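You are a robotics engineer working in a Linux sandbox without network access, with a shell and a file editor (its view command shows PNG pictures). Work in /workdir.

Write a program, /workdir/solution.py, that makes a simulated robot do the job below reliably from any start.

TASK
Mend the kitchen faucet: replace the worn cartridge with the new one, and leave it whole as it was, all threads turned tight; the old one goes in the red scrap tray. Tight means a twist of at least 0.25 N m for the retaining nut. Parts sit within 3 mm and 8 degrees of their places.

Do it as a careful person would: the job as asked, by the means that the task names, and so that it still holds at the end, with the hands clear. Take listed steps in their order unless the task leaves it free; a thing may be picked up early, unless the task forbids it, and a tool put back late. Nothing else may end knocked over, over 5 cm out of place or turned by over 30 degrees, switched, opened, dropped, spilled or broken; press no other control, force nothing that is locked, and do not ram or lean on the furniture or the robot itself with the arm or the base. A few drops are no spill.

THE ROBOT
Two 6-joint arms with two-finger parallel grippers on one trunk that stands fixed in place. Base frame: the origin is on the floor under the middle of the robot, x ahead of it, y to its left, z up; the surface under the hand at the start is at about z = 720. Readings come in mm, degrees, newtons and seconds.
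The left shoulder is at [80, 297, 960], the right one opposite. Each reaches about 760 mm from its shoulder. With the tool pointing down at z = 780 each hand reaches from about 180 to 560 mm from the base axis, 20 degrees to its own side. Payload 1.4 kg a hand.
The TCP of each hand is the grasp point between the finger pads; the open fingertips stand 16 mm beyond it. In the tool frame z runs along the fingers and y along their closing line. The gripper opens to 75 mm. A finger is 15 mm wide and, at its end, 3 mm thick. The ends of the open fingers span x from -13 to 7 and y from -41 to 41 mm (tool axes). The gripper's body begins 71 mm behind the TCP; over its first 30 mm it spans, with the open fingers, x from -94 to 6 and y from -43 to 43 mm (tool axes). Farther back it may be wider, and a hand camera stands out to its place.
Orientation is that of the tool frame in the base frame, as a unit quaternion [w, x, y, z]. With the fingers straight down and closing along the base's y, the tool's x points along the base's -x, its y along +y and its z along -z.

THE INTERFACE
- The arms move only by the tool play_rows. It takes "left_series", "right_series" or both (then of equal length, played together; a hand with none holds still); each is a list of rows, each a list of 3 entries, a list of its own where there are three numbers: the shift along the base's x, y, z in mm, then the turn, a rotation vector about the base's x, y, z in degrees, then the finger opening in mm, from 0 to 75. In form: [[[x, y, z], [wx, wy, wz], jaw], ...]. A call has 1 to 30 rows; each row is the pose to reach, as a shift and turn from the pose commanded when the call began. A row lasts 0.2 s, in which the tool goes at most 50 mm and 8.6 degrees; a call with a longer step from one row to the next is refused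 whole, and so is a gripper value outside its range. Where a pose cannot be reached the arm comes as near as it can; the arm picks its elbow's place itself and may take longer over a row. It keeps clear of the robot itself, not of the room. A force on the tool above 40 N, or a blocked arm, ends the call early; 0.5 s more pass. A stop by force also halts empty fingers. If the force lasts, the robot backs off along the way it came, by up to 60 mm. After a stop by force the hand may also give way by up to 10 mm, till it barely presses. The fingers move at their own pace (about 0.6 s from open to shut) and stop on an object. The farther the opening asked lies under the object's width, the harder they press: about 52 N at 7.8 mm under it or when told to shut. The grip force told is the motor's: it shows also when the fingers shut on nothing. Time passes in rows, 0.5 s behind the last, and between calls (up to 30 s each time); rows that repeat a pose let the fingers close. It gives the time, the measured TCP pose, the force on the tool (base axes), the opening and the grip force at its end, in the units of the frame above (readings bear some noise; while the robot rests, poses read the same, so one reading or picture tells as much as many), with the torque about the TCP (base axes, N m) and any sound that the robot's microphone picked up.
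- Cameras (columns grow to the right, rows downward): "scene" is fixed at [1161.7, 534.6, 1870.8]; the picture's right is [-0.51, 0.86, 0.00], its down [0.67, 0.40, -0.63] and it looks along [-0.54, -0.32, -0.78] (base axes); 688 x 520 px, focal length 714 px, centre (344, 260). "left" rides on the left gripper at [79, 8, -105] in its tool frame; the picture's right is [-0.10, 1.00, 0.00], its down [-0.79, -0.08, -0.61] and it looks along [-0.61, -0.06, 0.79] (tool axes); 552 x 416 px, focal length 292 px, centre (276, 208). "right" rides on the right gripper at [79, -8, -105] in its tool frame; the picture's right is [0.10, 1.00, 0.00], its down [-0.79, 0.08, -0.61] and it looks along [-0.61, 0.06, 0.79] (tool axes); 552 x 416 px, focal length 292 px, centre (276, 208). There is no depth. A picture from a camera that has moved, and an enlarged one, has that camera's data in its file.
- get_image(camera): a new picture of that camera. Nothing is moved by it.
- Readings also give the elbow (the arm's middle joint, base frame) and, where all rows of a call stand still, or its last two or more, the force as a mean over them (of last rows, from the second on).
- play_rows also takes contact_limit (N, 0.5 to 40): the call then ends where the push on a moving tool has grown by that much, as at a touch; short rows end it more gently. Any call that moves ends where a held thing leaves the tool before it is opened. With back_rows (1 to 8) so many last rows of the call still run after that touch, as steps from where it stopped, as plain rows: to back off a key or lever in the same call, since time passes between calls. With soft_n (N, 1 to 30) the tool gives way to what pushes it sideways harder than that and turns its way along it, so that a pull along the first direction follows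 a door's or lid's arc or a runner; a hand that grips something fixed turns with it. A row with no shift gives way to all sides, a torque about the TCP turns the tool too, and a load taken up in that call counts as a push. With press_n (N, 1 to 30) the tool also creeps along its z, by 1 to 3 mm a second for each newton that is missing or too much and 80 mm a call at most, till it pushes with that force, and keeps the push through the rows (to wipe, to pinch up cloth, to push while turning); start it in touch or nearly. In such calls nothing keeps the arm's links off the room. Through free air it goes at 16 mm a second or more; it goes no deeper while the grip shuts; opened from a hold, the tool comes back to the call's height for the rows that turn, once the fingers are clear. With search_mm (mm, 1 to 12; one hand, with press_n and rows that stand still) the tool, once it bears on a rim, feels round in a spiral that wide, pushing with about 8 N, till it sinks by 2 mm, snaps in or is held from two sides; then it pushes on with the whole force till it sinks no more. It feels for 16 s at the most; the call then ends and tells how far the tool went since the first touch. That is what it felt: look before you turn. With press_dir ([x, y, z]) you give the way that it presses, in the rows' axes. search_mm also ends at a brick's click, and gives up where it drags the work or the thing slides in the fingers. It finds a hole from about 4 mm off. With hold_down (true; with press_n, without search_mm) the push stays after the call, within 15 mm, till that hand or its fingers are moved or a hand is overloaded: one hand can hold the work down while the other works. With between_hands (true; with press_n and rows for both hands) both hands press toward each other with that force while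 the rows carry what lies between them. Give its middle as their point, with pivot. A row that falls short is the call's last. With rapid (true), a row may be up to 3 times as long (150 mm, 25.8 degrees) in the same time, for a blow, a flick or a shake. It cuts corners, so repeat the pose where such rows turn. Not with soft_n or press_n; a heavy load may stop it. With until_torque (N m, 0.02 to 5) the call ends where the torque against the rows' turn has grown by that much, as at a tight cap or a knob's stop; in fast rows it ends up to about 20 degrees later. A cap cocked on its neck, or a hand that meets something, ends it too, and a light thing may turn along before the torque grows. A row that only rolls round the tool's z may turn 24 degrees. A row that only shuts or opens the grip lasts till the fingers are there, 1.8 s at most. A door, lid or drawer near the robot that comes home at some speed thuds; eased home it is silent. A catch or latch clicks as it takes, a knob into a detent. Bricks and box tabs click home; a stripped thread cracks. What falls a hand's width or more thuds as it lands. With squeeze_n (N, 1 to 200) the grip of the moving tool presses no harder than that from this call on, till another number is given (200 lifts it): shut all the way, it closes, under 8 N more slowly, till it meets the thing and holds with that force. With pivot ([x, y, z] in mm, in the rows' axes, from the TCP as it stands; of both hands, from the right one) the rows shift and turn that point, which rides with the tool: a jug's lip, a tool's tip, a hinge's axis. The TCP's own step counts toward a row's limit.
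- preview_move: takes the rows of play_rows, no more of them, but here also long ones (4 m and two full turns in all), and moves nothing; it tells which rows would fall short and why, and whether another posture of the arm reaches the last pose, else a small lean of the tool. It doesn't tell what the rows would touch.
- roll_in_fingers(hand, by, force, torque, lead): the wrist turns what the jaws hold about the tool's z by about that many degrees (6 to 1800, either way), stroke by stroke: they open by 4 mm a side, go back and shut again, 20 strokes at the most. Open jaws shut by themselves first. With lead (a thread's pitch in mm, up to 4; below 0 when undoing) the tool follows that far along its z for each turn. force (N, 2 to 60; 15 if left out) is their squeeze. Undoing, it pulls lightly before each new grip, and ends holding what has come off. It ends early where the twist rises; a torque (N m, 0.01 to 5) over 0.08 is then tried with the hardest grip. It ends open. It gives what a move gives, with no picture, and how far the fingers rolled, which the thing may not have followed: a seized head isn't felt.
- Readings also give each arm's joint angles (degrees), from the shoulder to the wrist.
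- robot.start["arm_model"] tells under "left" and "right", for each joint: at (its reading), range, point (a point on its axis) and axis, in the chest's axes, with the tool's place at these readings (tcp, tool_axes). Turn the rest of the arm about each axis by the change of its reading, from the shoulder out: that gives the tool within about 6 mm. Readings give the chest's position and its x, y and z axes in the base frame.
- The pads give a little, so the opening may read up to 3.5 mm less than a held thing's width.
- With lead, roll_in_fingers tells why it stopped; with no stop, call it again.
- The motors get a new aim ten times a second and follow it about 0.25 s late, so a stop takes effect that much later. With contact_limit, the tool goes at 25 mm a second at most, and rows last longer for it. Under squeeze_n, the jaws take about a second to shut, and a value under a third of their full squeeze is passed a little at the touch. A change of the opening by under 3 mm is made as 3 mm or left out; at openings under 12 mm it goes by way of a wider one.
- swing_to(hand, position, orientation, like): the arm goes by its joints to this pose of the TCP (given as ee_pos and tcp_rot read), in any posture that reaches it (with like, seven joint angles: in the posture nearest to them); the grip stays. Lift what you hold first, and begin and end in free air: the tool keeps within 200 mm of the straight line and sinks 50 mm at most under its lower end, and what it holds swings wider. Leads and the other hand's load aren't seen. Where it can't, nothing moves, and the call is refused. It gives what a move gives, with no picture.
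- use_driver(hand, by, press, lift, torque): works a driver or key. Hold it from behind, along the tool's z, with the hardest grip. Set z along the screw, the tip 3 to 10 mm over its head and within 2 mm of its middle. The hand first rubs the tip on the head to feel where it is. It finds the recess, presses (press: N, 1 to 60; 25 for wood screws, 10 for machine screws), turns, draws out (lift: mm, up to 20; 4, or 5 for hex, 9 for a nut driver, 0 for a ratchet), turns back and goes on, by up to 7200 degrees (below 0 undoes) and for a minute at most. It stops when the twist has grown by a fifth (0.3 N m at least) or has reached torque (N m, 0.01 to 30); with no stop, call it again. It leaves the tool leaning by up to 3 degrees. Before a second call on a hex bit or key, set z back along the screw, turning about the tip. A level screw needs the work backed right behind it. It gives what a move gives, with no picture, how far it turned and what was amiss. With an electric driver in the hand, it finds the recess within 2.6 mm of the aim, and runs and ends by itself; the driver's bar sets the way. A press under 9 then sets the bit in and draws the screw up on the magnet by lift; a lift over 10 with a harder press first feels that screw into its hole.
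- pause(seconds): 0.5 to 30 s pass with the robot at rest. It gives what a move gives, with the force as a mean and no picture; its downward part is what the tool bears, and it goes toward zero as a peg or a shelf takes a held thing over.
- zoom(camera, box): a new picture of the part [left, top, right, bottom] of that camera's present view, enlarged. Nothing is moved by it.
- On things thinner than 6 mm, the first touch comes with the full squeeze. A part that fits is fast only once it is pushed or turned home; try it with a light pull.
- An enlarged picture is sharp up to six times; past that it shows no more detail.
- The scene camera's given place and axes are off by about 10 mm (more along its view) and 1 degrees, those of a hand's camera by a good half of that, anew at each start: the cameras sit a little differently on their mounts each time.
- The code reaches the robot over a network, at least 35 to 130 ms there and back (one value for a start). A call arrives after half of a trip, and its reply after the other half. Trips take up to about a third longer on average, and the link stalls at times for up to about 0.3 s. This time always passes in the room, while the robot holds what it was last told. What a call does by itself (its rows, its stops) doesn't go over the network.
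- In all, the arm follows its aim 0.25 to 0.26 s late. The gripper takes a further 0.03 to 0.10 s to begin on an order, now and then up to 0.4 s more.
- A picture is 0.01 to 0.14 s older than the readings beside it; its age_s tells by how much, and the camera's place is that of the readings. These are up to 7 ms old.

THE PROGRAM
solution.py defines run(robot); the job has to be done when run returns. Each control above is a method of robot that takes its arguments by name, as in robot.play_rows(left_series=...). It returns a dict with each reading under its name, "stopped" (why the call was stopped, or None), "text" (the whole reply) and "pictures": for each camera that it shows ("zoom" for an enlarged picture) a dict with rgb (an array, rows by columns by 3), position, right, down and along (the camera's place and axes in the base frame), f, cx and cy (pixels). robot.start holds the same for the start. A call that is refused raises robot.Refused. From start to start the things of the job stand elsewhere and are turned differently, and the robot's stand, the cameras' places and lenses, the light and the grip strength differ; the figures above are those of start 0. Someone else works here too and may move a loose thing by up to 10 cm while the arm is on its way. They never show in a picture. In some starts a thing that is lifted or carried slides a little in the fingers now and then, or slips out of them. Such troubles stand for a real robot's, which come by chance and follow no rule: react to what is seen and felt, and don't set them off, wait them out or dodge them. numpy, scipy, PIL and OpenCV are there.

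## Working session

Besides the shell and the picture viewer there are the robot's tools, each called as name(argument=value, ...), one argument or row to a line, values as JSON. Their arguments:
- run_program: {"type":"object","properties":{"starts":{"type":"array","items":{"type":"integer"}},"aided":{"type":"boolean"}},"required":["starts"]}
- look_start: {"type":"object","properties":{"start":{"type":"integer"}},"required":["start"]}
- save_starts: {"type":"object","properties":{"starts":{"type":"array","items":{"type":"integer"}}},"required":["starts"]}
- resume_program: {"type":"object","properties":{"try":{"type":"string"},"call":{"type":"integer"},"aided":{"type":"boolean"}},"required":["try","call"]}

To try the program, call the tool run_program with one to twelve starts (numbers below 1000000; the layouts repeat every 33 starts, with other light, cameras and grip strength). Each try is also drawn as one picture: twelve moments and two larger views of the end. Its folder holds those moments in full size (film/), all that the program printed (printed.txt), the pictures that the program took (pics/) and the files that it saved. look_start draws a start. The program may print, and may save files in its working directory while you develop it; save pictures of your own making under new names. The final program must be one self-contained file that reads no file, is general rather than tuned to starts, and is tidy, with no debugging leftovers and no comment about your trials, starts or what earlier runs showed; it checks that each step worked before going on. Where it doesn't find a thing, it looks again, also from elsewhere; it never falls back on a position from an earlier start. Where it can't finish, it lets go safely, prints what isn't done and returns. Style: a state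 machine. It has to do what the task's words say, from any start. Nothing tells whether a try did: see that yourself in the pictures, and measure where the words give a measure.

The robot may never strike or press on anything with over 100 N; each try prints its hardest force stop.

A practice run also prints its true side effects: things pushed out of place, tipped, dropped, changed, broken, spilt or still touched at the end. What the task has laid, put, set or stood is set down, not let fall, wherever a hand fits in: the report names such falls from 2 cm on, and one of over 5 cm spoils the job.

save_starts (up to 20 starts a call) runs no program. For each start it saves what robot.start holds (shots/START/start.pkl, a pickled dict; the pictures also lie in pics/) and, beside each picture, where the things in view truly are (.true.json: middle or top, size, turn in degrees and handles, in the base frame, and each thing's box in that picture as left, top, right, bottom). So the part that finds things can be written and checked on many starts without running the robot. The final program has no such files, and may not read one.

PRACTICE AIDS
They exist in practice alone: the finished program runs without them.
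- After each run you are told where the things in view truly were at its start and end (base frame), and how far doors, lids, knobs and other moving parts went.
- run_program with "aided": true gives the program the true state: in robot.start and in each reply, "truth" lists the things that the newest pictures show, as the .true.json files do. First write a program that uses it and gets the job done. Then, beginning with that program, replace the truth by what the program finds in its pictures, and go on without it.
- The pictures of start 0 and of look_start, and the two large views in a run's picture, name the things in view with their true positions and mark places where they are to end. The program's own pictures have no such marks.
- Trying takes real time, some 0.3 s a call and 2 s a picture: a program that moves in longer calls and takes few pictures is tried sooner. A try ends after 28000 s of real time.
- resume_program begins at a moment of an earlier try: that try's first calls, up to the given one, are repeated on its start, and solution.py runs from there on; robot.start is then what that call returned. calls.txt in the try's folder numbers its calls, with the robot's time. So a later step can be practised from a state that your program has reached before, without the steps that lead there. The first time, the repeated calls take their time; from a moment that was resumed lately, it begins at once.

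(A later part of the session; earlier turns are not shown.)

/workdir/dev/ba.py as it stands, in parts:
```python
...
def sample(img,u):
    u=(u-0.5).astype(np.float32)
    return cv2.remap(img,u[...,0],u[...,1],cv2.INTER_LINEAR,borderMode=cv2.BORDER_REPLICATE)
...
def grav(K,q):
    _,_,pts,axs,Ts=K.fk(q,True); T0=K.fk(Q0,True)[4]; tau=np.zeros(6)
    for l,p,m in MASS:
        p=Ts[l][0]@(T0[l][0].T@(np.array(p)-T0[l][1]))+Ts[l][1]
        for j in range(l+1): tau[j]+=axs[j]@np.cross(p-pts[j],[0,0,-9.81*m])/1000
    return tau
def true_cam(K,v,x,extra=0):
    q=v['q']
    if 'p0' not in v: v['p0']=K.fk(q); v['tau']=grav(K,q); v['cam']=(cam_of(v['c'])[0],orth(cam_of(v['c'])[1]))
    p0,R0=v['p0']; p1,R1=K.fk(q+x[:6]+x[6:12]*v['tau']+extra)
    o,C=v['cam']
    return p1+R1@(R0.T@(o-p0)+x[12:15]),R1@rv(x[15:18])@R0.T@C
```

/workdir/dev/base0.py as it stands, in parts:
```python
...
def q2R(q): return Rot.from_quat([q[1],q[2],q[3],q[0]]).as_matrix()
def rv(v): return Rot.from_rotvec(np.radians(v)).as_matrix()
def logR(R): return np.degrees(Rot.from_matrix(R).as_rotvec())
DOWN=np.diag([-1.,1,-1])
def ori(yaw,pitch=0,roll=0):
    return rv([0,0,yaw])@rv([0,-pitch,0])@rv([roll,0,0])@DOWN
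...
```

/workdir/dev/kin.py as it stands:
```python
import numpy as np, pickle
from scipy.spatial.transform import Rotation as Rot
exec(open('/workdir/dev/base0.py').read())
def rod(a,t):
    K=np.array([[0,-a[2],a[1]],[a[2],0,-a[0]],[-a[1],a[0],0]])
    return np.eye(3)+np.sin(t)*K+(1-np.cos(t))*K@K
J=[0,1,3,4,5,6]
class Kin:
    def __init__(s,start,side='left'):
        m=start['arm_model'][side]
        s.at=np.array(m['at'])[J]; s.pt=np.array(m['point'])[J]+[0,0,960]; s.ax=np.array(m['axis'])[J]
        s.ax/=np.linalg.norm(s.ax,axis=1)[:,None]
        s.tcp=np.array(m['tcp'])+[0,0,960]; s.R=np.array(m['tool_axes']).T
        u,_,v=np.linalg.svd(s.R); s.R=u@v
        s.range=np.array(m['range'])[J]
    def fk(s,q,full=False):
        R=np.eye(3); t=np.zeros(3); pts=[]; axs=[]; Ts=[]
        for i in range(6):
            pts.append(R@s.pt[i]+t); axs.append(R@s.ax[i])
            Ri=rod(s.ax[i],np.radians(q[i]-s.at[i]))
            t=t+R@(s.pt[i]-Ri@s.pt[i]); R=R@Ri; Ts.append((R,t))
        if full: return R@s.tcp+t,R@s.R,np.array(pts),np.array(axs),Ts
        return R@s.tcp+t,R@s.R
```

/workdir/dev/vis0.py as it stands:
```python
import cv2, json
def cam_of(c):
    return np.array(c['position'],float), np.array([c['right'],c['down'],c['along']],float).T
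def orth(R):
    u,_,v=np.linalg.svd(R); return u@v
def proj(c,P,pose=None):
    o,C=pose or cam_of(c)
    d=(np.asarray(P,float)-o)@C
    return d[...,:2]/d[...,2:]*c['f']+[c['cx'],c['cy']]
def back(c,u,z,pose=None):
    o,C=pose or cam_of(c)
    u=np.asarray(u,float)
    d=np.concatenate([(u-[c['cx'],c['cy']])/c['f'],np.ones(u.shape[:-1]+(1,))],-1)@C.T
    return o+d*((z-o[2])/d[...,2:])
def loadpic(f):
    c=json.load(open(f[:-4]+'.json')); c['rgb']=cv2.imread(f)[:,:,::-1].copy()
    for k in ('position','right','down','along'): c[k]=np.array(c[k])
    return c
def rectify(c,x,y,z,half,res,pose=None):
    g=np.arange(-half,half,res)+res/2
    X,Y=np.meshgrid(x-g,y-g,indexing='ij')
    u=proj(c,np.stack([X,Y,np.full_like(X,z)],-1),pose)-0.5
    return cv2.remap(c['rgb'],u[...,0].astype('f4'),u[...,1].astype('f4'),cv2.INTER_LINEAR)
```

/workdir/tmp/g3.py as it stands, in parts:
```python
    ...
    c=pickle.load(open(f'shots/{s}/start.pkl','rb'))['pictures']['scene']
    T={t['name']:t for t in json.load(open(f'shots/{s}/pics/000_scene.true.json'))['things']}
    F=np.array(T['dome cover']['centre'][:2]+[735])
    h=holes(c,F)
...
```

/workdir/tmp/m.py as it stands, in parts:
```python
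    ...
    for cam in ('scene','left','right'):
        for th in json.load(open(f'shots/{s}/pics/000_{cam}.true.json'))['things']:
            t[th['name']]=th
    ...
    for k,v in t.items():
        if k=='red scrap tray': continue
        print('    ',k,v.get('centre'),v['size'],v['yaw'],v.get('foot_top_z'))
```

View /workdir/tmp/m2.png

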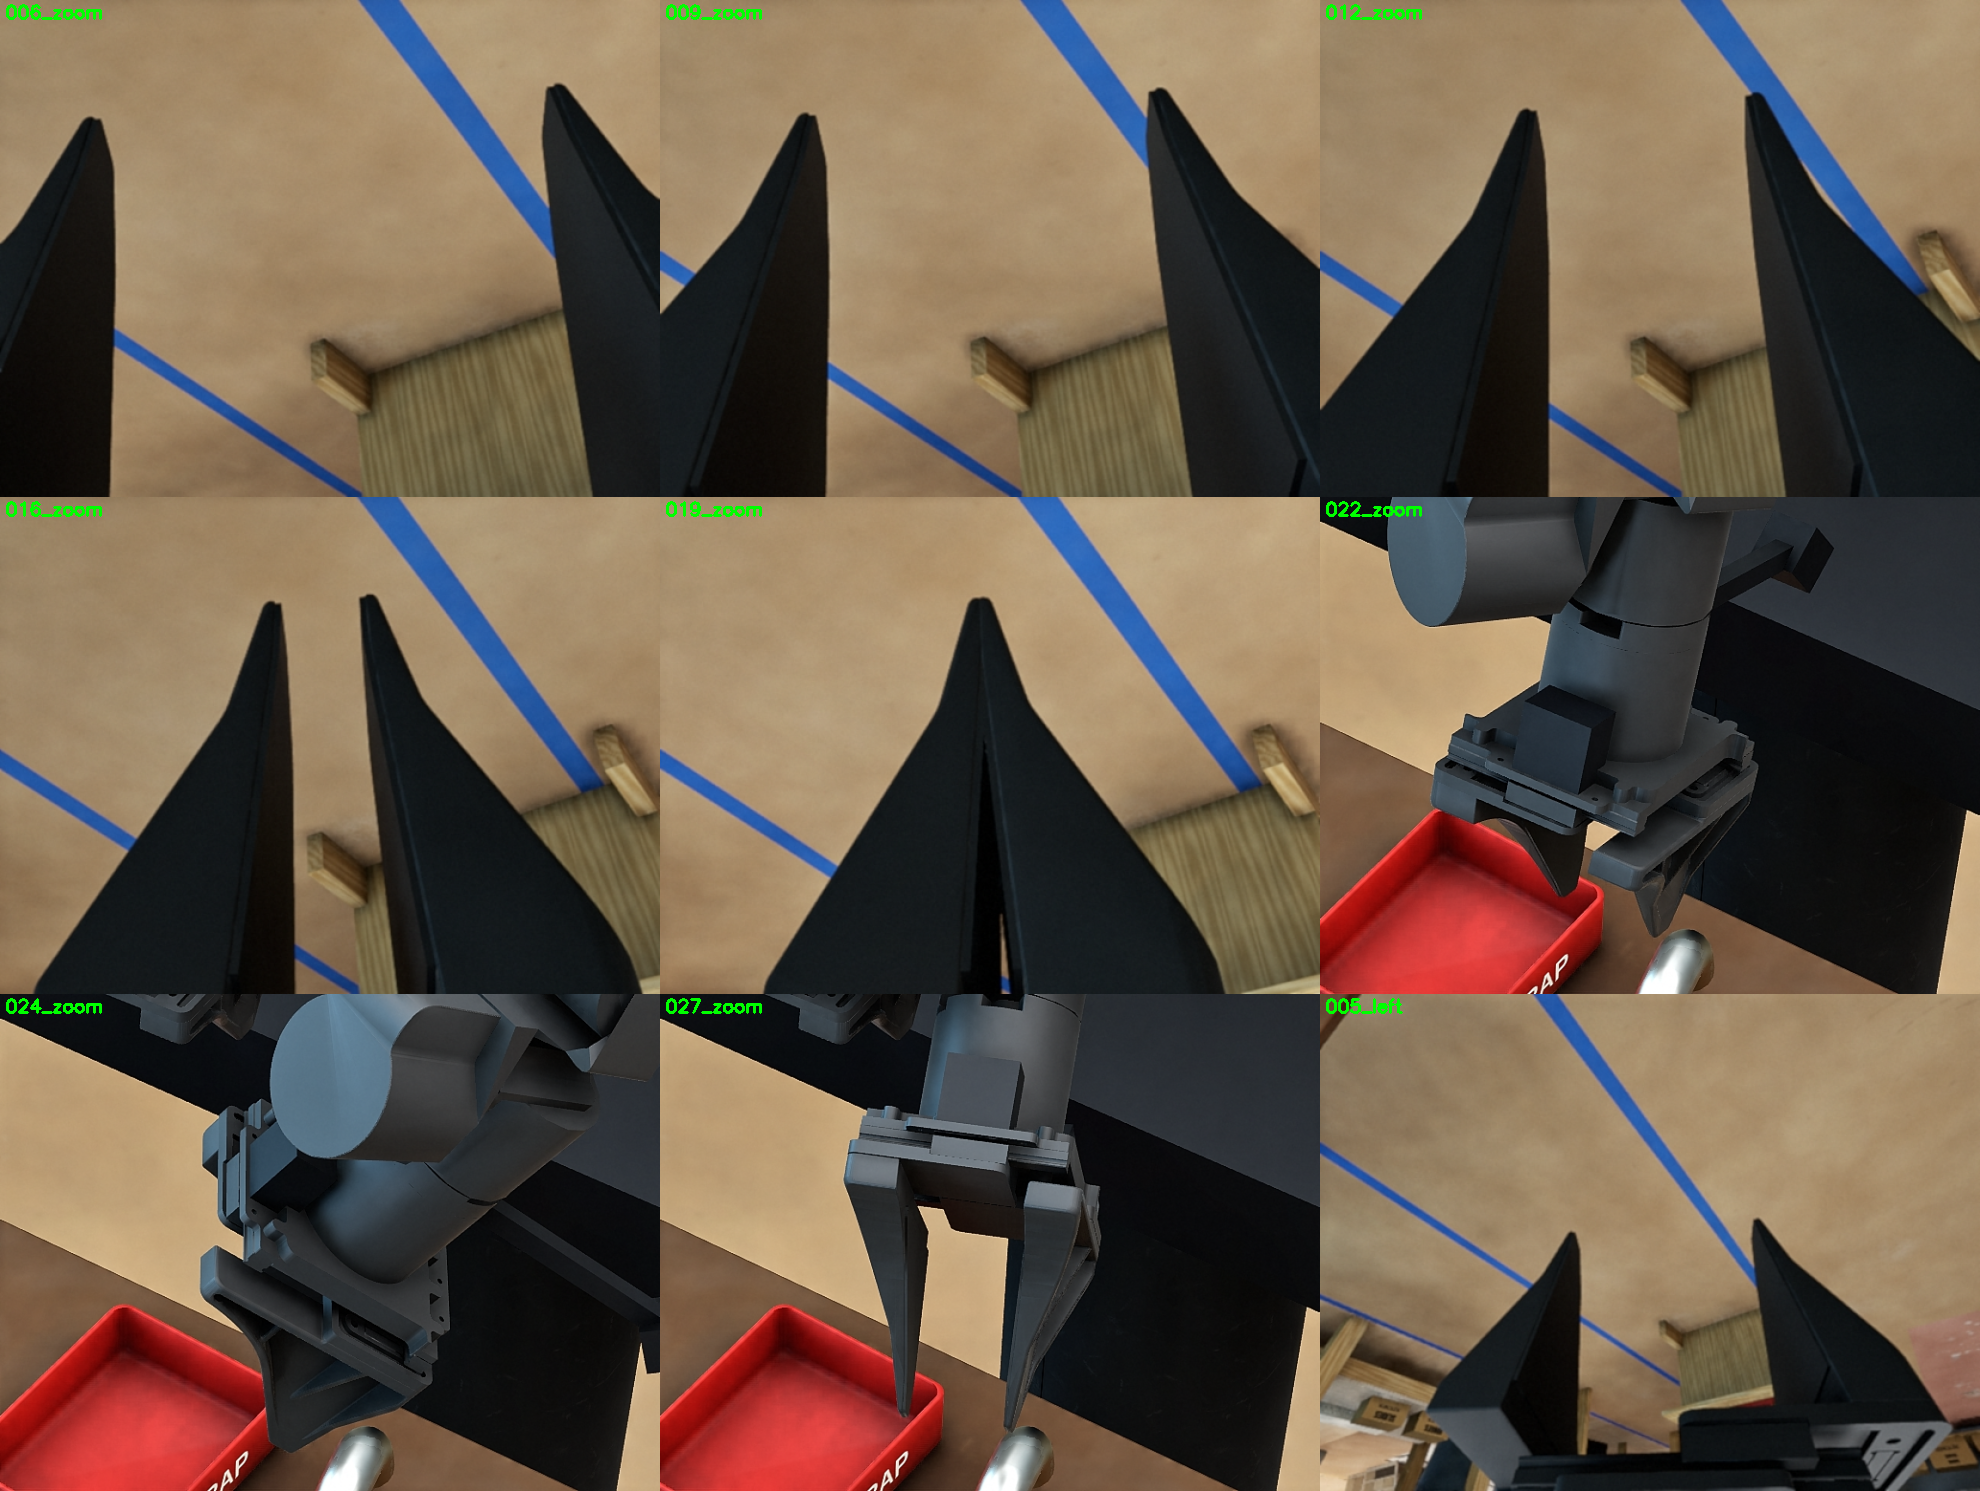

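```bash
cd /workdir; cat >> dev/ba.py <<'E'
MOUNT_P=np.array([79.5,7.75,-104.55]); MOUNT_R=rv([-28.45,-31.33,91.76])
def tips(c):
    v=cv2.GaussianBlur(c['rgb'].astype('f4').max(2),(0,0),.6)
    k=4; V=cv2.resize(v,None,fx=k,fy=k,interpolation=cv2.INTER_CUBIC)
    out=[]
    for s in (-1,1):
        seed=proj(c,[-5,s*42,-15],(MOUNT_P,MOUNT_R))*k
        i,j=int(seed[1]),int(seed[0]); i=min(i,V.shape[0]-5)
        dark=np.percentile(V[i-40:i+40,max(j-60,0):j+60],20)
        m=ndi.binary_opening(V<dark+22,iterations=2)
        lab,n=ndi.label(m); w=lab[i-30:i+30,max(j-40,0):j+40]; L=np.bincount(w[w>0]).argmax()
        yy,xx=np.nonzero(lab==L); u=np.c_[xx+.5,yy+.5]/k
        P=back(c,u,0,(MOUNT_P[[0,2,1]]*0+[0,0,-1],np.eye(3)))
        d=np.c_[P[:,:2],np.ones(len(P))]@MOUNT_R.T
        el=np.arctan2(d[:,0],d[:,2]); az=d[:,1]/np.hypot(d[:,0],d[:,2])
        ok=(az*s>-.0+(-.05 if s>0 else .05))&(abs(az)<.45)
        e=el[ok].max(); t=ok&(el>e-.006)
        out.append((e,az[t].mean()))
    return np.array(out)
E
cat > tmp/g6.py <<'E'
exec(open('/workdir/dev/ba.py').read())
O=[]
def tp(c,gap):
    t=tips(c); D=(gap+2)/(t[1,1]-t[0,1]); e=t[:,0].mean()
    return np.r_[MOUNT_P+[D*np.sin(e),D*t[:,1].mean(),D*np.cos(e)],np.degrees((t[1,0]-t[0,0])/(t[1,1]-t[0,1]))]
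for s in range(20):
    c=pickle.load(open(f'shots/{s}/start.pkl','rb'))['pictures']['left']
    O.append(tp(c,75)); print(s,O[-1])
print(np.median(O,0),np.mean(O,0),np.std(O,0))
d=pickle.load(open('runs/005_start0/data.pkl','rb'))
for (r,r2,r3),g in zip(d[:4],(75,56,35,13)):
    try: print(g,tp(r2['pictures']['left'],g),tp(r3['pictures']['zoom'],g),tips(r3['pictures']['zoom']).ravel()*100)
    except Exception as e: print(e)
E
python3 tmp/g6.py
```

```text
0 [-3.7   4.94 13.48 -0.45]
1 [ 5.91  5.11 16.83 -0.05]
2 [11.84  1.6   8.68 -0.23]
3 [ 7.22  3.74 12.04 -0.29]
4 [ 4.41 -4.4  19.02  0.7 ]
5 [14.6   7.08 10.35  0.12]
6 [ 3.83 -1.41 11.41 -0.1 ]
7 [ 7.82  0.03  5.21 -0.25]
8 [12.17  8.1   9.99  0.52]
9 [12.93  2.59 10.    0.06]
10 [3.18 5.33 9.58 0.12]
11 [ 4.92  0.68 14.34 -0.4 ]
12 [ 2.94  0.46 12.73 -0.25]
13 [ 21.62  -1.41   1.82 -12.37]
14 [14.47 -1.06  9.41 -0.4 ]
15 [14.35  5.33 13.84 -0.12]
16 [ 6.13 -1.57 13.56  0.  ]
17 [ 7.88  6.14 22.39  0.65]
18 [10.42 -1.47 10.22  0.02]
19 [ 8.41 -4.02 17.69 -0.47]
[ 7.85  1.14 11.73 -0.11] [ 8.57  1.79 12.13 -0.66] [5.48 3.64 4.55 2.71]
75 [-3.8   5.03 13.62 -0.62] [-3.38  5.02 14.14 -0.5 ] [-60.72 -28.48 -61.19  24.71]
56 [ 50.91  -3.9  -14.09 -58.07] [ 23.72  -1.38 -11.07 -15.84] [-46.43 -35.02 -61.16  18.26]
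35 [ 78.03 -13.38 -12.05  -5.59] [ 26.98 -13.72  -3.23  -4.92] [-46.43 -35.02 -49.22  -2.6 ]
13 [ 78.82   0.84 -70.92  -6.12] [ 58.21  -0.95 -63.48  -4.92] [-46.43 -35.02 -49.22  -2.6 ]
```

```bash
cd /workdir; cat > tmp/g7.py <<'E'
exec(open('/workdir/dev/ba.py').read())
d=pickle.load(open('runs/005_start0/data.pkl','rb'))
o=MOUNT_P+[9.7,-3.1,-2]; C=rv([.6,.45,.08])@MOUNT_R
ims=[]
for (r,r2,r3),g in zip(d[:2],(75,56)):
  for s in (-1,1):
    c=r3['pictures']['zoom']; res=.15
    X,Z=np.meshgrid(np.arange(-50,25,res),np.arange(-45,30,res))
    im=sample(c['rgb'],proj(c,np.stack([X,0*X+s*g/2,Z],-1),(o,C)))
    im=(255*(im/255.)**.5).astype(np.uint8)[:,:,::-1].copy()
    for k in range(-50,30,10):
        cv2.line(im,(int((k+50)/res),0),(int((k+50)/res),500),(0,255,0) if k else (0,0,255),1)
        cv2.line(im,(0,int((k+45)/res)),(500,int((k+45)/res)),(0,255,0) if k else (0,0,255),1)
    ims.append(im)
cv2.imwrite('tmp/m.png',np.hstack(ims))
E
python3 tmp/g7.py
```

```text
(no output)
```

View /workdir/tmp/m.png

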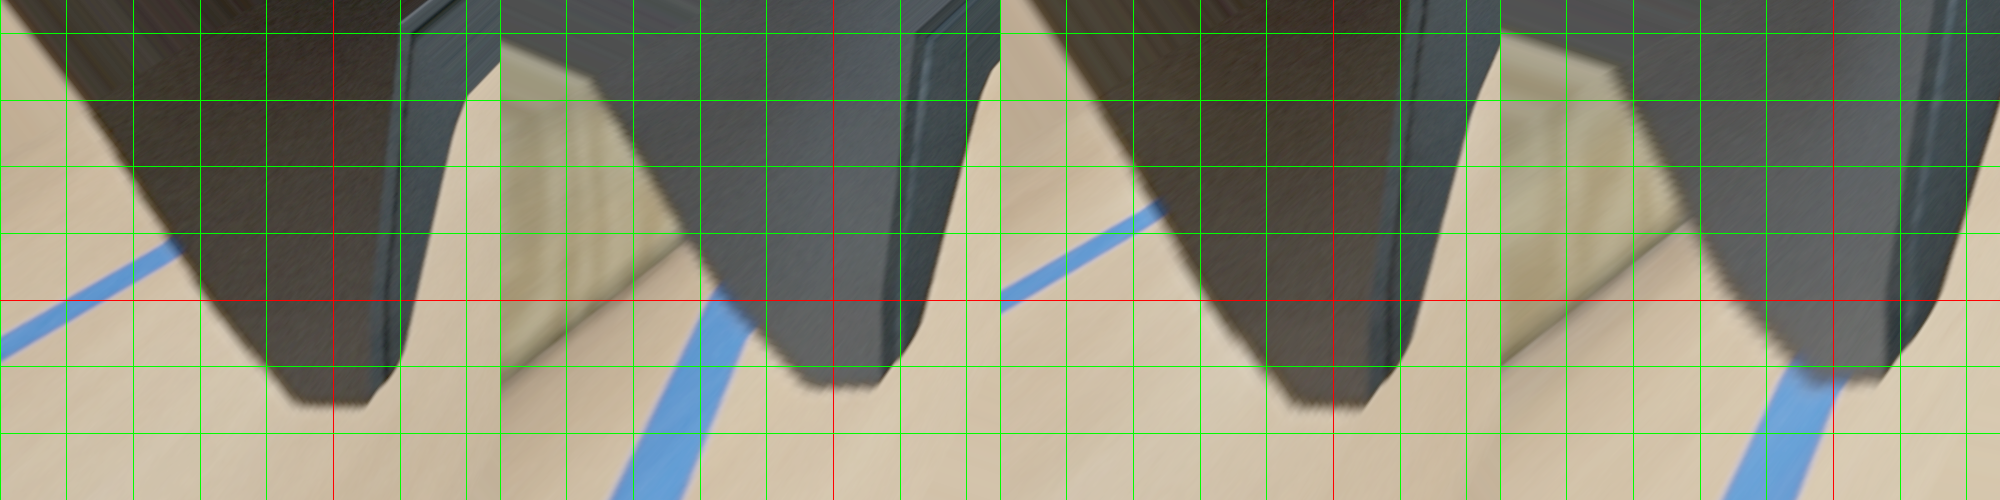

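```bash
cd /workdir; cat > tmp/g8.py <<'E'
exec(open('/workdir/dev/ba.py').read())
ims=[]
for s in (0,3,11,13,14,17,9,19):
    c=pickle.load(open(f'shots/{s}/start.pkl','rb'))['pictures']['scene']
    T={t['name']:t for t in json.load(open(f'shots/{s}/pics/000_scene.true.json'))['things']}
    F=np.array(T['dome cover']['centre'])
    im=rectify(c,F[0],F[1],720,375,1.5)[:,:,::-1].copy()
    for k in range(-300,301,100):
        a=int((375-k)/1.5); cv2.line(im,(a,0),(a,500),(0,255,0),1); cv2.line(im,(0,a),(500,a),(0,255,0),1)
    cv2.circle(im,(int((375+F[1]-300)/1.5),int((375+F[0]-60)/1.5)),int(530/1.5),(255,0,0),1)
    cv2.putText(im,f'{s} {F[:2]}',(5,20),0,.6,(0,0,255),2)
    ims.append(im)
cv2.imwrite('tmp/m.png',np.vstack([np.hstack(ims[:4]),np.hstack(ims[4:])]))
for s in range(20):
    T={}
    for cam in ('scene','left','right'):
        T.update({t['name']:t for t in json.load(open(f'shots/{s}/pics/000_{cam}.true.json'))['things']})
    F=np.array(T['dome cover']['centre'][:2]); n=np.array(T['new cartridge']['centre'][:2]); t=np.array(T['scrap tray']['centre'][:2])
    print(s,F,'dL',np.hypot(*(F-[60,300])).round(),'cart',n-F,np.hypot(*(n-[60,300])).round(),np.hypot(*(n-[60,-300])).round(),'tray',t-F,np.hypot(*(t-[60,300])).round(),'leaf',np.array(T['faucet leaflet']['centre'][:2])-F,T['faucet leaflet']['yaw'])
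E
python3 tmp/g8.py
```

```text
0 [480. 120.] dL 457.0 cart [-55. 113.] 371.0 646.0 tray [-150. -150.] 426.0 leaf [ 152. -262.] 173.0
1 [430. 120.] dL 411.0 cart [  -6. -124.] 474.0 469.0 tray [-150. -150.] 397.0 leaf [ 142. -357.] -174.0
2 [530. 170.] dL 488.0 cart [ 124. -111.] 641.0 694.0 tray [-150. -150.] 425.0 leaf [  97. -360.] 176.0
3 [530. 220.] dL 477.0 cart [ 168. -144.] 676.0 741.0 tray [-150. -150.] 394.0 leaf [ 132. -336.] -178.0
4 [430. 120.] dL 411.0 cart [  41. -162.] 535.0 485.0 tray [-150. -150.] 397.0 leaf [ 113. -351.] -176.0
5 [430. 120.] dL 411.0 cart [ 82. -91.] 527.0 559.0 tray [-150. -150.] 397.0 leaf [ 166. -395.] 167.0
6 [530. 220.] dL 477.0 cart [ 139. -104.] 636.0 738.0 tray [-150. -150.] 394.0 leaf [ 139. -336.] 175.0
7 [530. 170.] dL 488.0 cart [ 111. -107.] 627.0 685.0 tray [-150. -150.] 425.0 leaf [  -5. -340.] 177.0
8 [530. 120.] dL 503.0 cart [ -39. -155.] 546.0 506.0 tray [-150. -150.] 460.0 leaf [  30. -326.] -179.0
9 [430. 120.] dL 411.0 cart [  80. -139.] 552.0 531.0 tray [-150. -150.] 397.0 leaf [ 159. -343.] -173.0
10 [430. 120.] dL 411.0 cart [ 130. -116.] 581.0 585.0 tray [-150. -150.] 397.0 leaf [ 156. -343.] -176.0
11 [530.  70.] dL 523.0 cart [ -24. -151.] 587.0 497.0 tray [-150. -150.] 497.0 leaf [ 163. -355.] -178.0
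12 [430. 170.] dL 392.0 cart [ 170. -170.] 618.0 618.0 tray [-150. -150.] 356.0 leaf [  -8. -348.] 171.0
13 [480.  70.] dL 479.0 cart [ 121. -170.] 673.0 577.0 tray [ -19. -137.] 544.0 leaf [  83. -345.] -177.0
14 [430. 120.] dL 411.0 cart [ 194. -176.] 667.0 615.0 tray [  31. -145.] 516.0 leaf [ 101. -356.] 178.0
15 [480. 120.] dL 457.0 cart [ 111. -104.] 602.0 618.0 tray [-150. -150.] 426.0 leaf [  88. -380.] 179.0
16 [480. 120.] dL 457.0 cart [ 195. -180.] 713.0 660.0 tray [-150. -150.] 426.0 leaf [  98. -359.] -178.0
17 [430. 170.] dL 392.0 cart [-100.   98.] 272.0 629.0 tray [-150. -150.] 356.0 leaf [  70. -337.] -180.0
18 [480. 120.] dL 457.0 cart [  42. -208.] 603.0 508.0 tray [-150. -150.] 426.0 leaf [  85. -355.] -178.0
19 [480. 120.] dL 457.0 cart [139. -44.] 602.0 674.0 tray [  47. -158.] 576.0 leaf [ 124. -365.] -178.0
```

View /workdir/tmp/m.png

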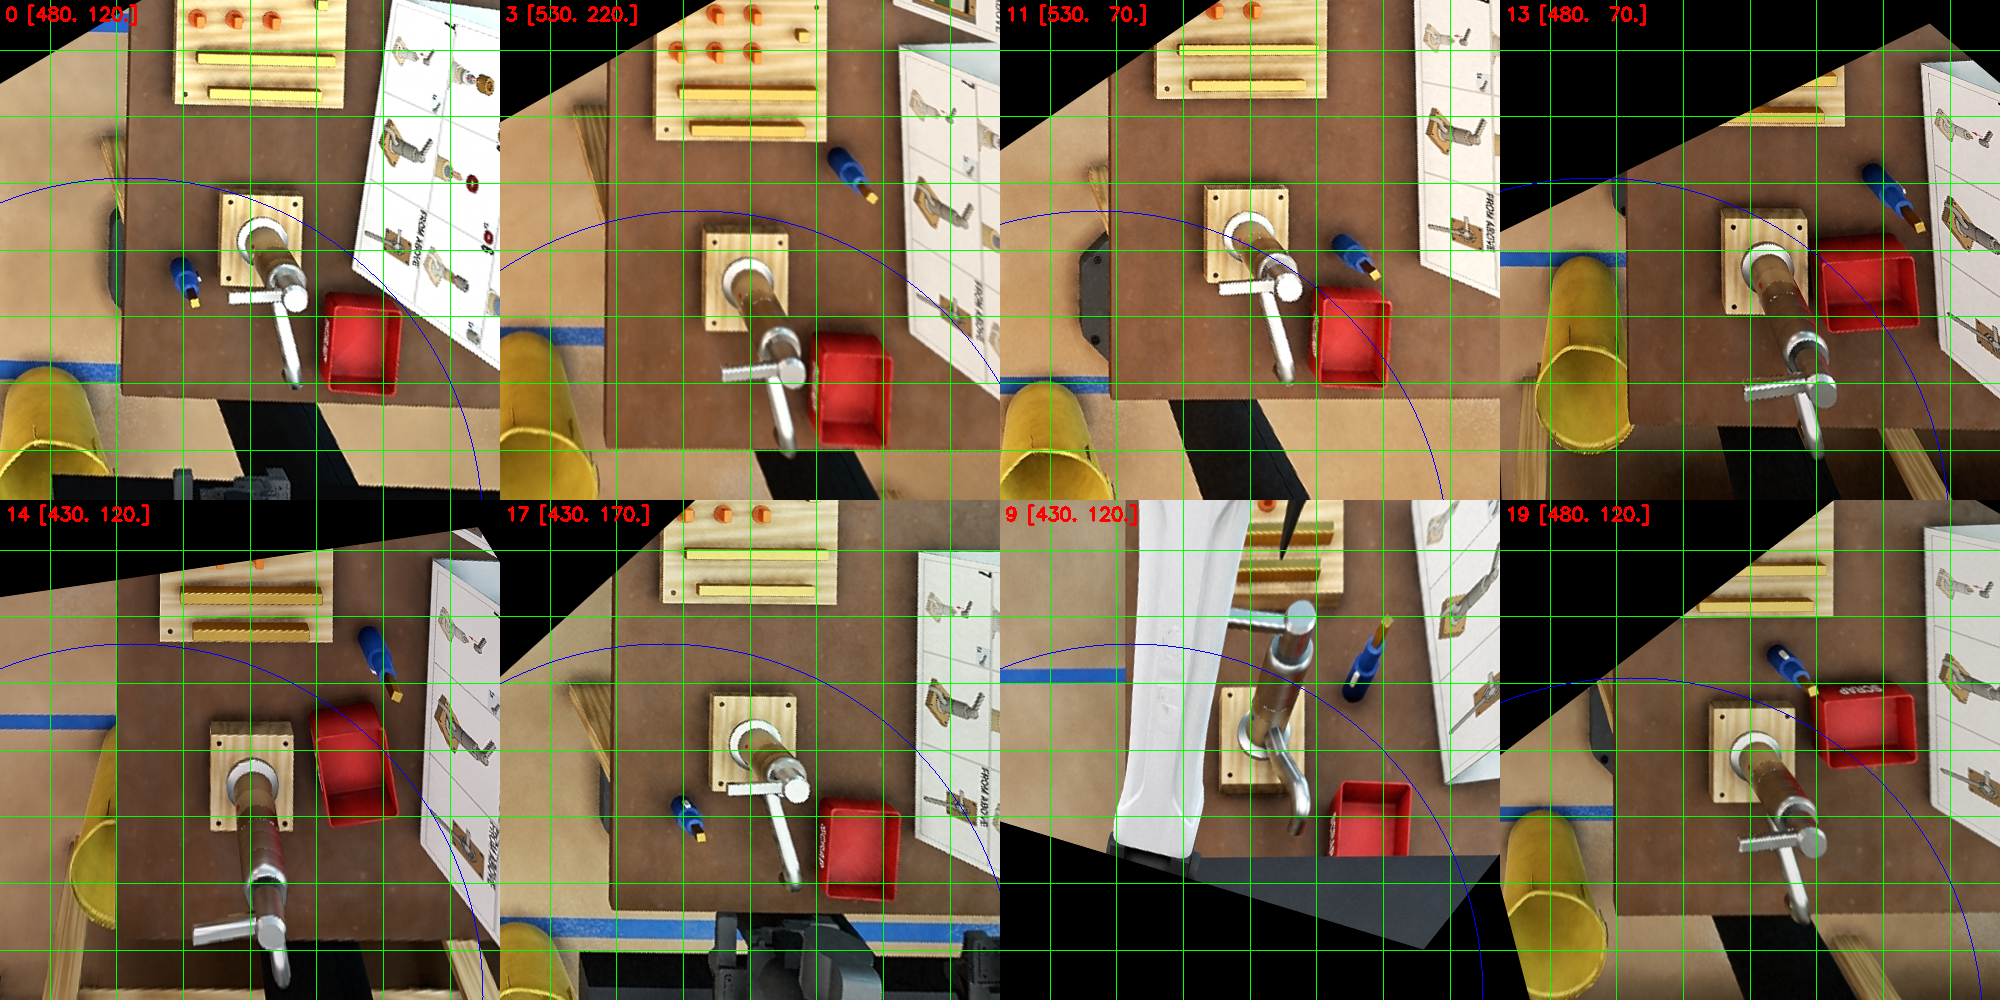

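```bash
cd /workdir; cat > dev/ex.py <<'E'
exec(open('/workdir/dev/ba.py').read())
X0=np.array([0.038,0.914,-2.129,0.895,1.223,1.831, 0,-0.019,0.348,0.182,0.394,0.091, 9.541,-3.155,-4.086,0.616,0.476,0.085]); OFF=np.array([2.6,-.75,.25])
K=Kin(pickle.load(open('/workdir/shots/0/start.pkl','rb')))
def tfk(q):
    p,R=K.fk(q+X0[:6]+X0[6:12]*grav(K,q)); return p+OFF,R
def ik(p,R,q,f=None):
    f=f or K.fk; q=np.array(q,float)
    for it in range(30):
        p1,R1=f(q); e=np.r_[p-p1,np.radians(logR(R@R1.T))*200]
        if abs(e).max()<.02: break
        _,_,pts,axs,_=K.fk(q,True)
        Jm=np.vstack([np.cross(axs,p1-pts).T,axs.T*200])
        d=np.degrees(np.linalg.solve(Jm.T@Jm+np.eye(6),Jm.T@e)); q+=d/max(1,abs(d).max()/20)
    return q,abs(e).max()
class TA:
    def __init__(s,robot):
        s.robot=robot; s.r=dict(robot.start)
        if 'left_ee_pos' not in s.r: s.r.update(robot.pause(seconds=.5))
        s.cp,s.cR=s.read(); s.jaw=s.r['left_finger_gap'] if s.r['left_gripper_force']<3 else 0; s.data=[]
    def read(s): return np.array(s.r['left_ee_pos']),q2R(s.r['left_tcp_rot'])
    def q(s): return np.array(s.r['left_joint angles'])[J]
    def pose(s): return tfk(s.q())
    def note(s,tag,r):
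        s.r.update(r); p,R=s.pose(); pr,Rr=s.read()
        extra=[l for l in r['text'].split('\n') if not l.startswith(('left_','right_','chest','t:','left joints'))]
        print(tag,r.get('t'),'p',p,'rot',logR(R@DOWN.T),'err',pr-s.cp,logR(Rr@s.cR.T),'F',r.get('left_ft_force'),'M',r.get('left_moment'),'gap',r.get('left_finger_gap'),r.get('left_gripper_force'),r['stopped'],extra)
    def path(s,poses,jaw=None,hold=1,tag='go',**kw):
        if jaw is not None: s.jaw=jaw
        q=s.q(); L=[]
        for p,R in poses:
            q,e=ik(np.array(p,float),R,q,tfk)
            assert e<1 and (q>K.range[:,0]).all() and (q<K.range[:,1]).all(),(p,q,e)
            L.append(K.fk(q))
        L+=[L[-1]]*hold
        while L:
            rows=[[list(p-s.cp),list(logR(R@s.cR.T)),s.jaw] for p,R in L[:30]]
            r=s.robot.play_rows(left_series=rows,**kw); s.cp,s.cR=L[:30][-1]; L=L[30:]
            s.note(tag,r)
            if r['stopped']: s.cp,s.cR=s.read(); break
        return r
    def cmd(s): return tfk(ik(s.cp,s.cR,s.q())[0])
    def go(s,p=None,R=None,v=30,w=7,**kw):
        p0,R0=s.cmd(); p=p0 if p is None else np.array(p,float); R=R0 if R is None else R
        d=p-p0; t=logR(R@R0.T); n=max(1,int(np.ceil(max(np.linalg.norm(d)/v,np.linalg.norm(t)/w))))
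        return s.path([(p0+d*i/n,rv(t*i/n)@R0) for i in range(1,n+1)],**kw)
    def by(s,d,**kw): return s.go(s.cmd()[0]+d,**kw)
    def cam(s,c):
        o,C=true_cam(K,dict(q=s.q(),c=c),X0); return o+OFF,C
    def pic(s,P=None,half=45):
        if P is None: r=s.robot.get_image(camera='left'); c=r['pictures']['left']
        else:
            p,R=s.pose(); o=p+R@(MOUNT_P+X0[12:15]); C=R@rv(X0[15:18])@MOUNT_R
            u=proj(dict(f=292.2,cx=276,cy=208),P,(o,C)); h=half*292/np.linalg.norm(np.array(P)-o)
            r=s.robot.zoom(camera='left',box=[int(max(0,u[0]-h*1.33)),int(max(0,u[1]-h)),int(min(552,u[0]+h*1.33)),int(min(416,u[1]+h))]); c=r['pictures']['zoom']
        s.data.append(dict(c=c,q=s.q(),pose=s.cam(c),truth=r.get('truth'))); s.truth(r)
        pickle.dump(s.data,open('data.pkl','wb'))
    def scene(s,P,half=60):
        c=pickle.load(open('/workdir/shots/0/start.pkl','rb'))['pictures']['scene']; u=proj(c,np.array(P)+[20,-12,0]); h=half*.5
        r=s.robot.zoom(camera='scene',box=[int(u[0]-h*1.33),int(u[1]-h),int(u[0]+h*1.33),int(u[1]+h)]); s.truth(r)
    def truth(s,r):
        for t in r.get('truth') or []:
            if not any(w in t['name'] for w in ('tray','leaflet','trim','spacer')): print('      ',t['name'],t.get('centre',t.get('top')),t['size'],'yaw',t['yaw'],'tilt',t.get('tilt'),t.get('foot_top_z'))
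F=np.array([480,120,0.])
def at(z,x=0,y=0): return F+[x,y,z]
E
cat > solution.py <<'E'
exec(open('/workdir/dev/ex.py').read())
def run(robot):
    a=TA(robot)
    R=ori(-70,16)
    a.go(at(920),R,jaw=60)
    a.pic(at(850),60)
    a.go(at(864),v=10)
    a.pic(at(850),60); a.scene(at(850))
    a.go(jaw=0,hold=3,tag='grip')
    a.pic(at(850),60)
    for i in range(6): a.by([0,0,4],tag='lift')
    a.pic(at(850),60); a.scene(at(850))
    a.by([0,0,30],v=10)
    a.pic(at(850),60); a.scene(at(850))
    a.go(at(910,100,110),ori(-20,20))
    a.go(at(765,100,110),v=20)
    a.pic()
    a.go(at(735,100,110),v=3,contact_limit=4)
    a.pic(); 
    a.go(jaw=60,hold=3)
    a.by([0,0,60])
    a.pic()
    a.go(at(900,100,110))
    a.go(at(900,-20,10),ori(-30,16))
    a.pic(at(830),50); a.scene(at(830))
E
```

```text
(no output)
```

run_program(
  starts=[0],
  aided=true,
)

```text
start 0: the program ran to its end; ended at 30 s after 30 calls; force stops 0; side effects: none; picture: runs/006_start0/film.png
truly, at the start (base frame, mm): new cartridge middle [425.0, 233.0, 760.0], turned 15.0 degrees; dome cover middle [480.0, 120.0, 817.0], turned 180.0 degrees; lever handle middle [480.0, 156.0, 857.0], turned 180.0 degrees; red scrap tray top [330.0, -30.0, 724.0], turned 177.0 degrees; scrap tray middle [330.0, -30.0, 737.0], turned 177.0 degrees; faucet leaflet middle [632.0, -142.0, 853.0], turned 173.0 degrees
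truly, at the end (base frame, mm): new cartridge middle [425.0, 233.0, 760.0], turned 15.0 degrees; limit ring middle [480.0, 120.0, 830.0], turned 180.0 degrees; dome cover middle [480.0, 120.0, 817.0], turned 180.0 degrees; lever handle middle [554.0, 253.0, 730.0], turned -130.0 degrees; worn cartridge middle [480.0, 121.0, 820.0], turned 180.0 degrees; red scrap tray top [330.0, -30.0, 724.0], turned 177.0 degrees; scrap tray middle [330.0, -30.0, 737.0], turned 177.0 degrees; short edge trim middle [707.0, 125.0, 740.0], turned -90.0 degrees; faucet leaflet middle [632.0, -142.0, 853.0], turned 173.0 degrees; long edge trim middle [759.0, 125.0, 740.0], turned -90.0 degrees; tee spacer middle [815.0, 115.0, 745.0], turned 180.0 degrees; tee spacer middle [815.0, 170.0, 745.0], turned 180.0 degrees; tee spacer middle [815.0, 225.0, 745.0], turned 180.0 degrees; corner block middle [843.0, 45.0, 740.0], turned -90.0 degrees; tee spacer middle [870.0, 115.0, 745.0], turned 180.0 degrees; tee spacer middle [870.0, 170.0, 745.0], turned 180.0 degrees
worn cartridge [480.0, 121.0, 820.0] [35.0, 38.0, 80.0] yaw 180.0 tilt 0 [780.0, 860.0]
       corner block [843.0, 45.0, 740.0] [16.0, 16.0, 24.0] yaw -90.0 tilt 0 [728.0, 752.0]
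go 24.5 p [579.63 229.51 742.87] rot [ -3.42 -19.72 -19.93] err [1.3 0.5 0.4] [-0.02 -0.11  0.  ] F [-2.2, -0.2, 0.1] M [0.01, -0.05, 0.01] gap 60.1 0.1 None []
go 25.7 p [578.71 230.63 800.42] rot [ -3.4  -19.44 -19.92] err [-0.02  1.79 -2.69] [0.01 0.2  0.11] F [0.5, 0.1, -0.8] M [0.02, 0.0, 0.02] gap 60.1 0.1 None []
       new cartridge [425.0, 233.0, 760.0] [35.0, 38.0, 80.0] yaw 15.0 tilt 0 [720.0, 800.0]
       limit ring [480.0, 120.0, 830.0] [38.0, 38.0, 9.0] yaw 180.0 tilt 0 [826.0, 835.0]
       dome cover [480.0, 120.0, 817.0] [56.0, 56.0, 45.0] yaw 180.0 tilt 0 [794.0, 839.0]
       lever handle [554.0, 253.0, 730.0] [36.0, 108.0, 33.0] yaw -130.0 tilt 19 [697.0, 763.0]
       worn cartridge [480.0, 121.0, 820.0] [35.0, 38.0, 80.0] yaw 180.0 tilt 0 [780.0, 860.0]
       corner block [843.0, 45.0, 740.0] [16.0, 16.0, 24.0] yaw -90.0 tilt 0 [728.0, 752.0]
go 27.5 p [581.04 230.33 898.39] rot [ -3.39 -19.71 -19.93] err [ 1.    0.74 -1.59] [-0.03  0.02  0.11] F [3.3, -0.7, 0.4] M [-0.01, 0.0, 0.01] gap 60.1 0.1 None []
go 29.6 p [460.23 130.1  896.94] rot [ -4.52 -15.15 -29.83] err [-0.   -0.02 -2.93] [-0.19  0.52 -0.13] F [1.6, 0.1, 0.9] M [0.0, 0.02, 0.0] gap 60.1 0.1 None []
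       new cartridge [425.0, 233.0, 760.0] [35.0, 38.0, 80.0] yaw 15.0 tilt 0 [720.0, 800.0]
       limit ring [480.0, 120.0, 830.0] [38.0, 38.0, 9.0] yaw 180.0 tilt 0 [826.0, 835.0]
       dome cover [480.0, 120.0, 817.0] [56.0, 56.0, 45.0] yaw 180.0 tilt 0 [794.0, 839.0]
       lever handle [554.0, 253.0, 730.0] [36.0, 108.0, 33.0] yaw -130.0 tilt 19 [697.0, 763.0]
       worn cartridge [480.0, 121.0, 820.0] [35.0, 38.0, 80.0] yaw 180.0 tilt 0 [780.0, 860.0]
       corner block [843.0, 45.0, 740.0] [16.0, 16.0, 24.0] yaw -90.0 tilt 0 [728.0, 752.0]
       new cartridge [425.0, 233.0, 760.0] [35.0, 38.0, 80.0] yaw 15.0 tilt 0 [720.0, 800.0]
       limit ring [480.0, 120.0, 830.0] [38.0, 38.0, 9.0] yaw 180.0 tilt 0 [826.0, 835.0]
       dome cover [480.0, 120.0, 817.0] [56.0, 56.0, 45.0] yaw 180.0 tilt 0 [794.0, 839.0]
       lever handle [554.0, 253.0, 730.0] [36.0, 108.0, 33.0] yaw -130.0 tilt 19 [697.0, 763.0]
       worn cartridge [480.0, 121.0, 820.0] [35.0, 38.0, 80.0] yaw 180.0 tilt 0 [780.0, 860.0]
       corner block [843.0, 45.0, 740.0] [16.0, 16.0, 24.0] yaw -90.0 tilt 0 [728.0, 752.0]
```

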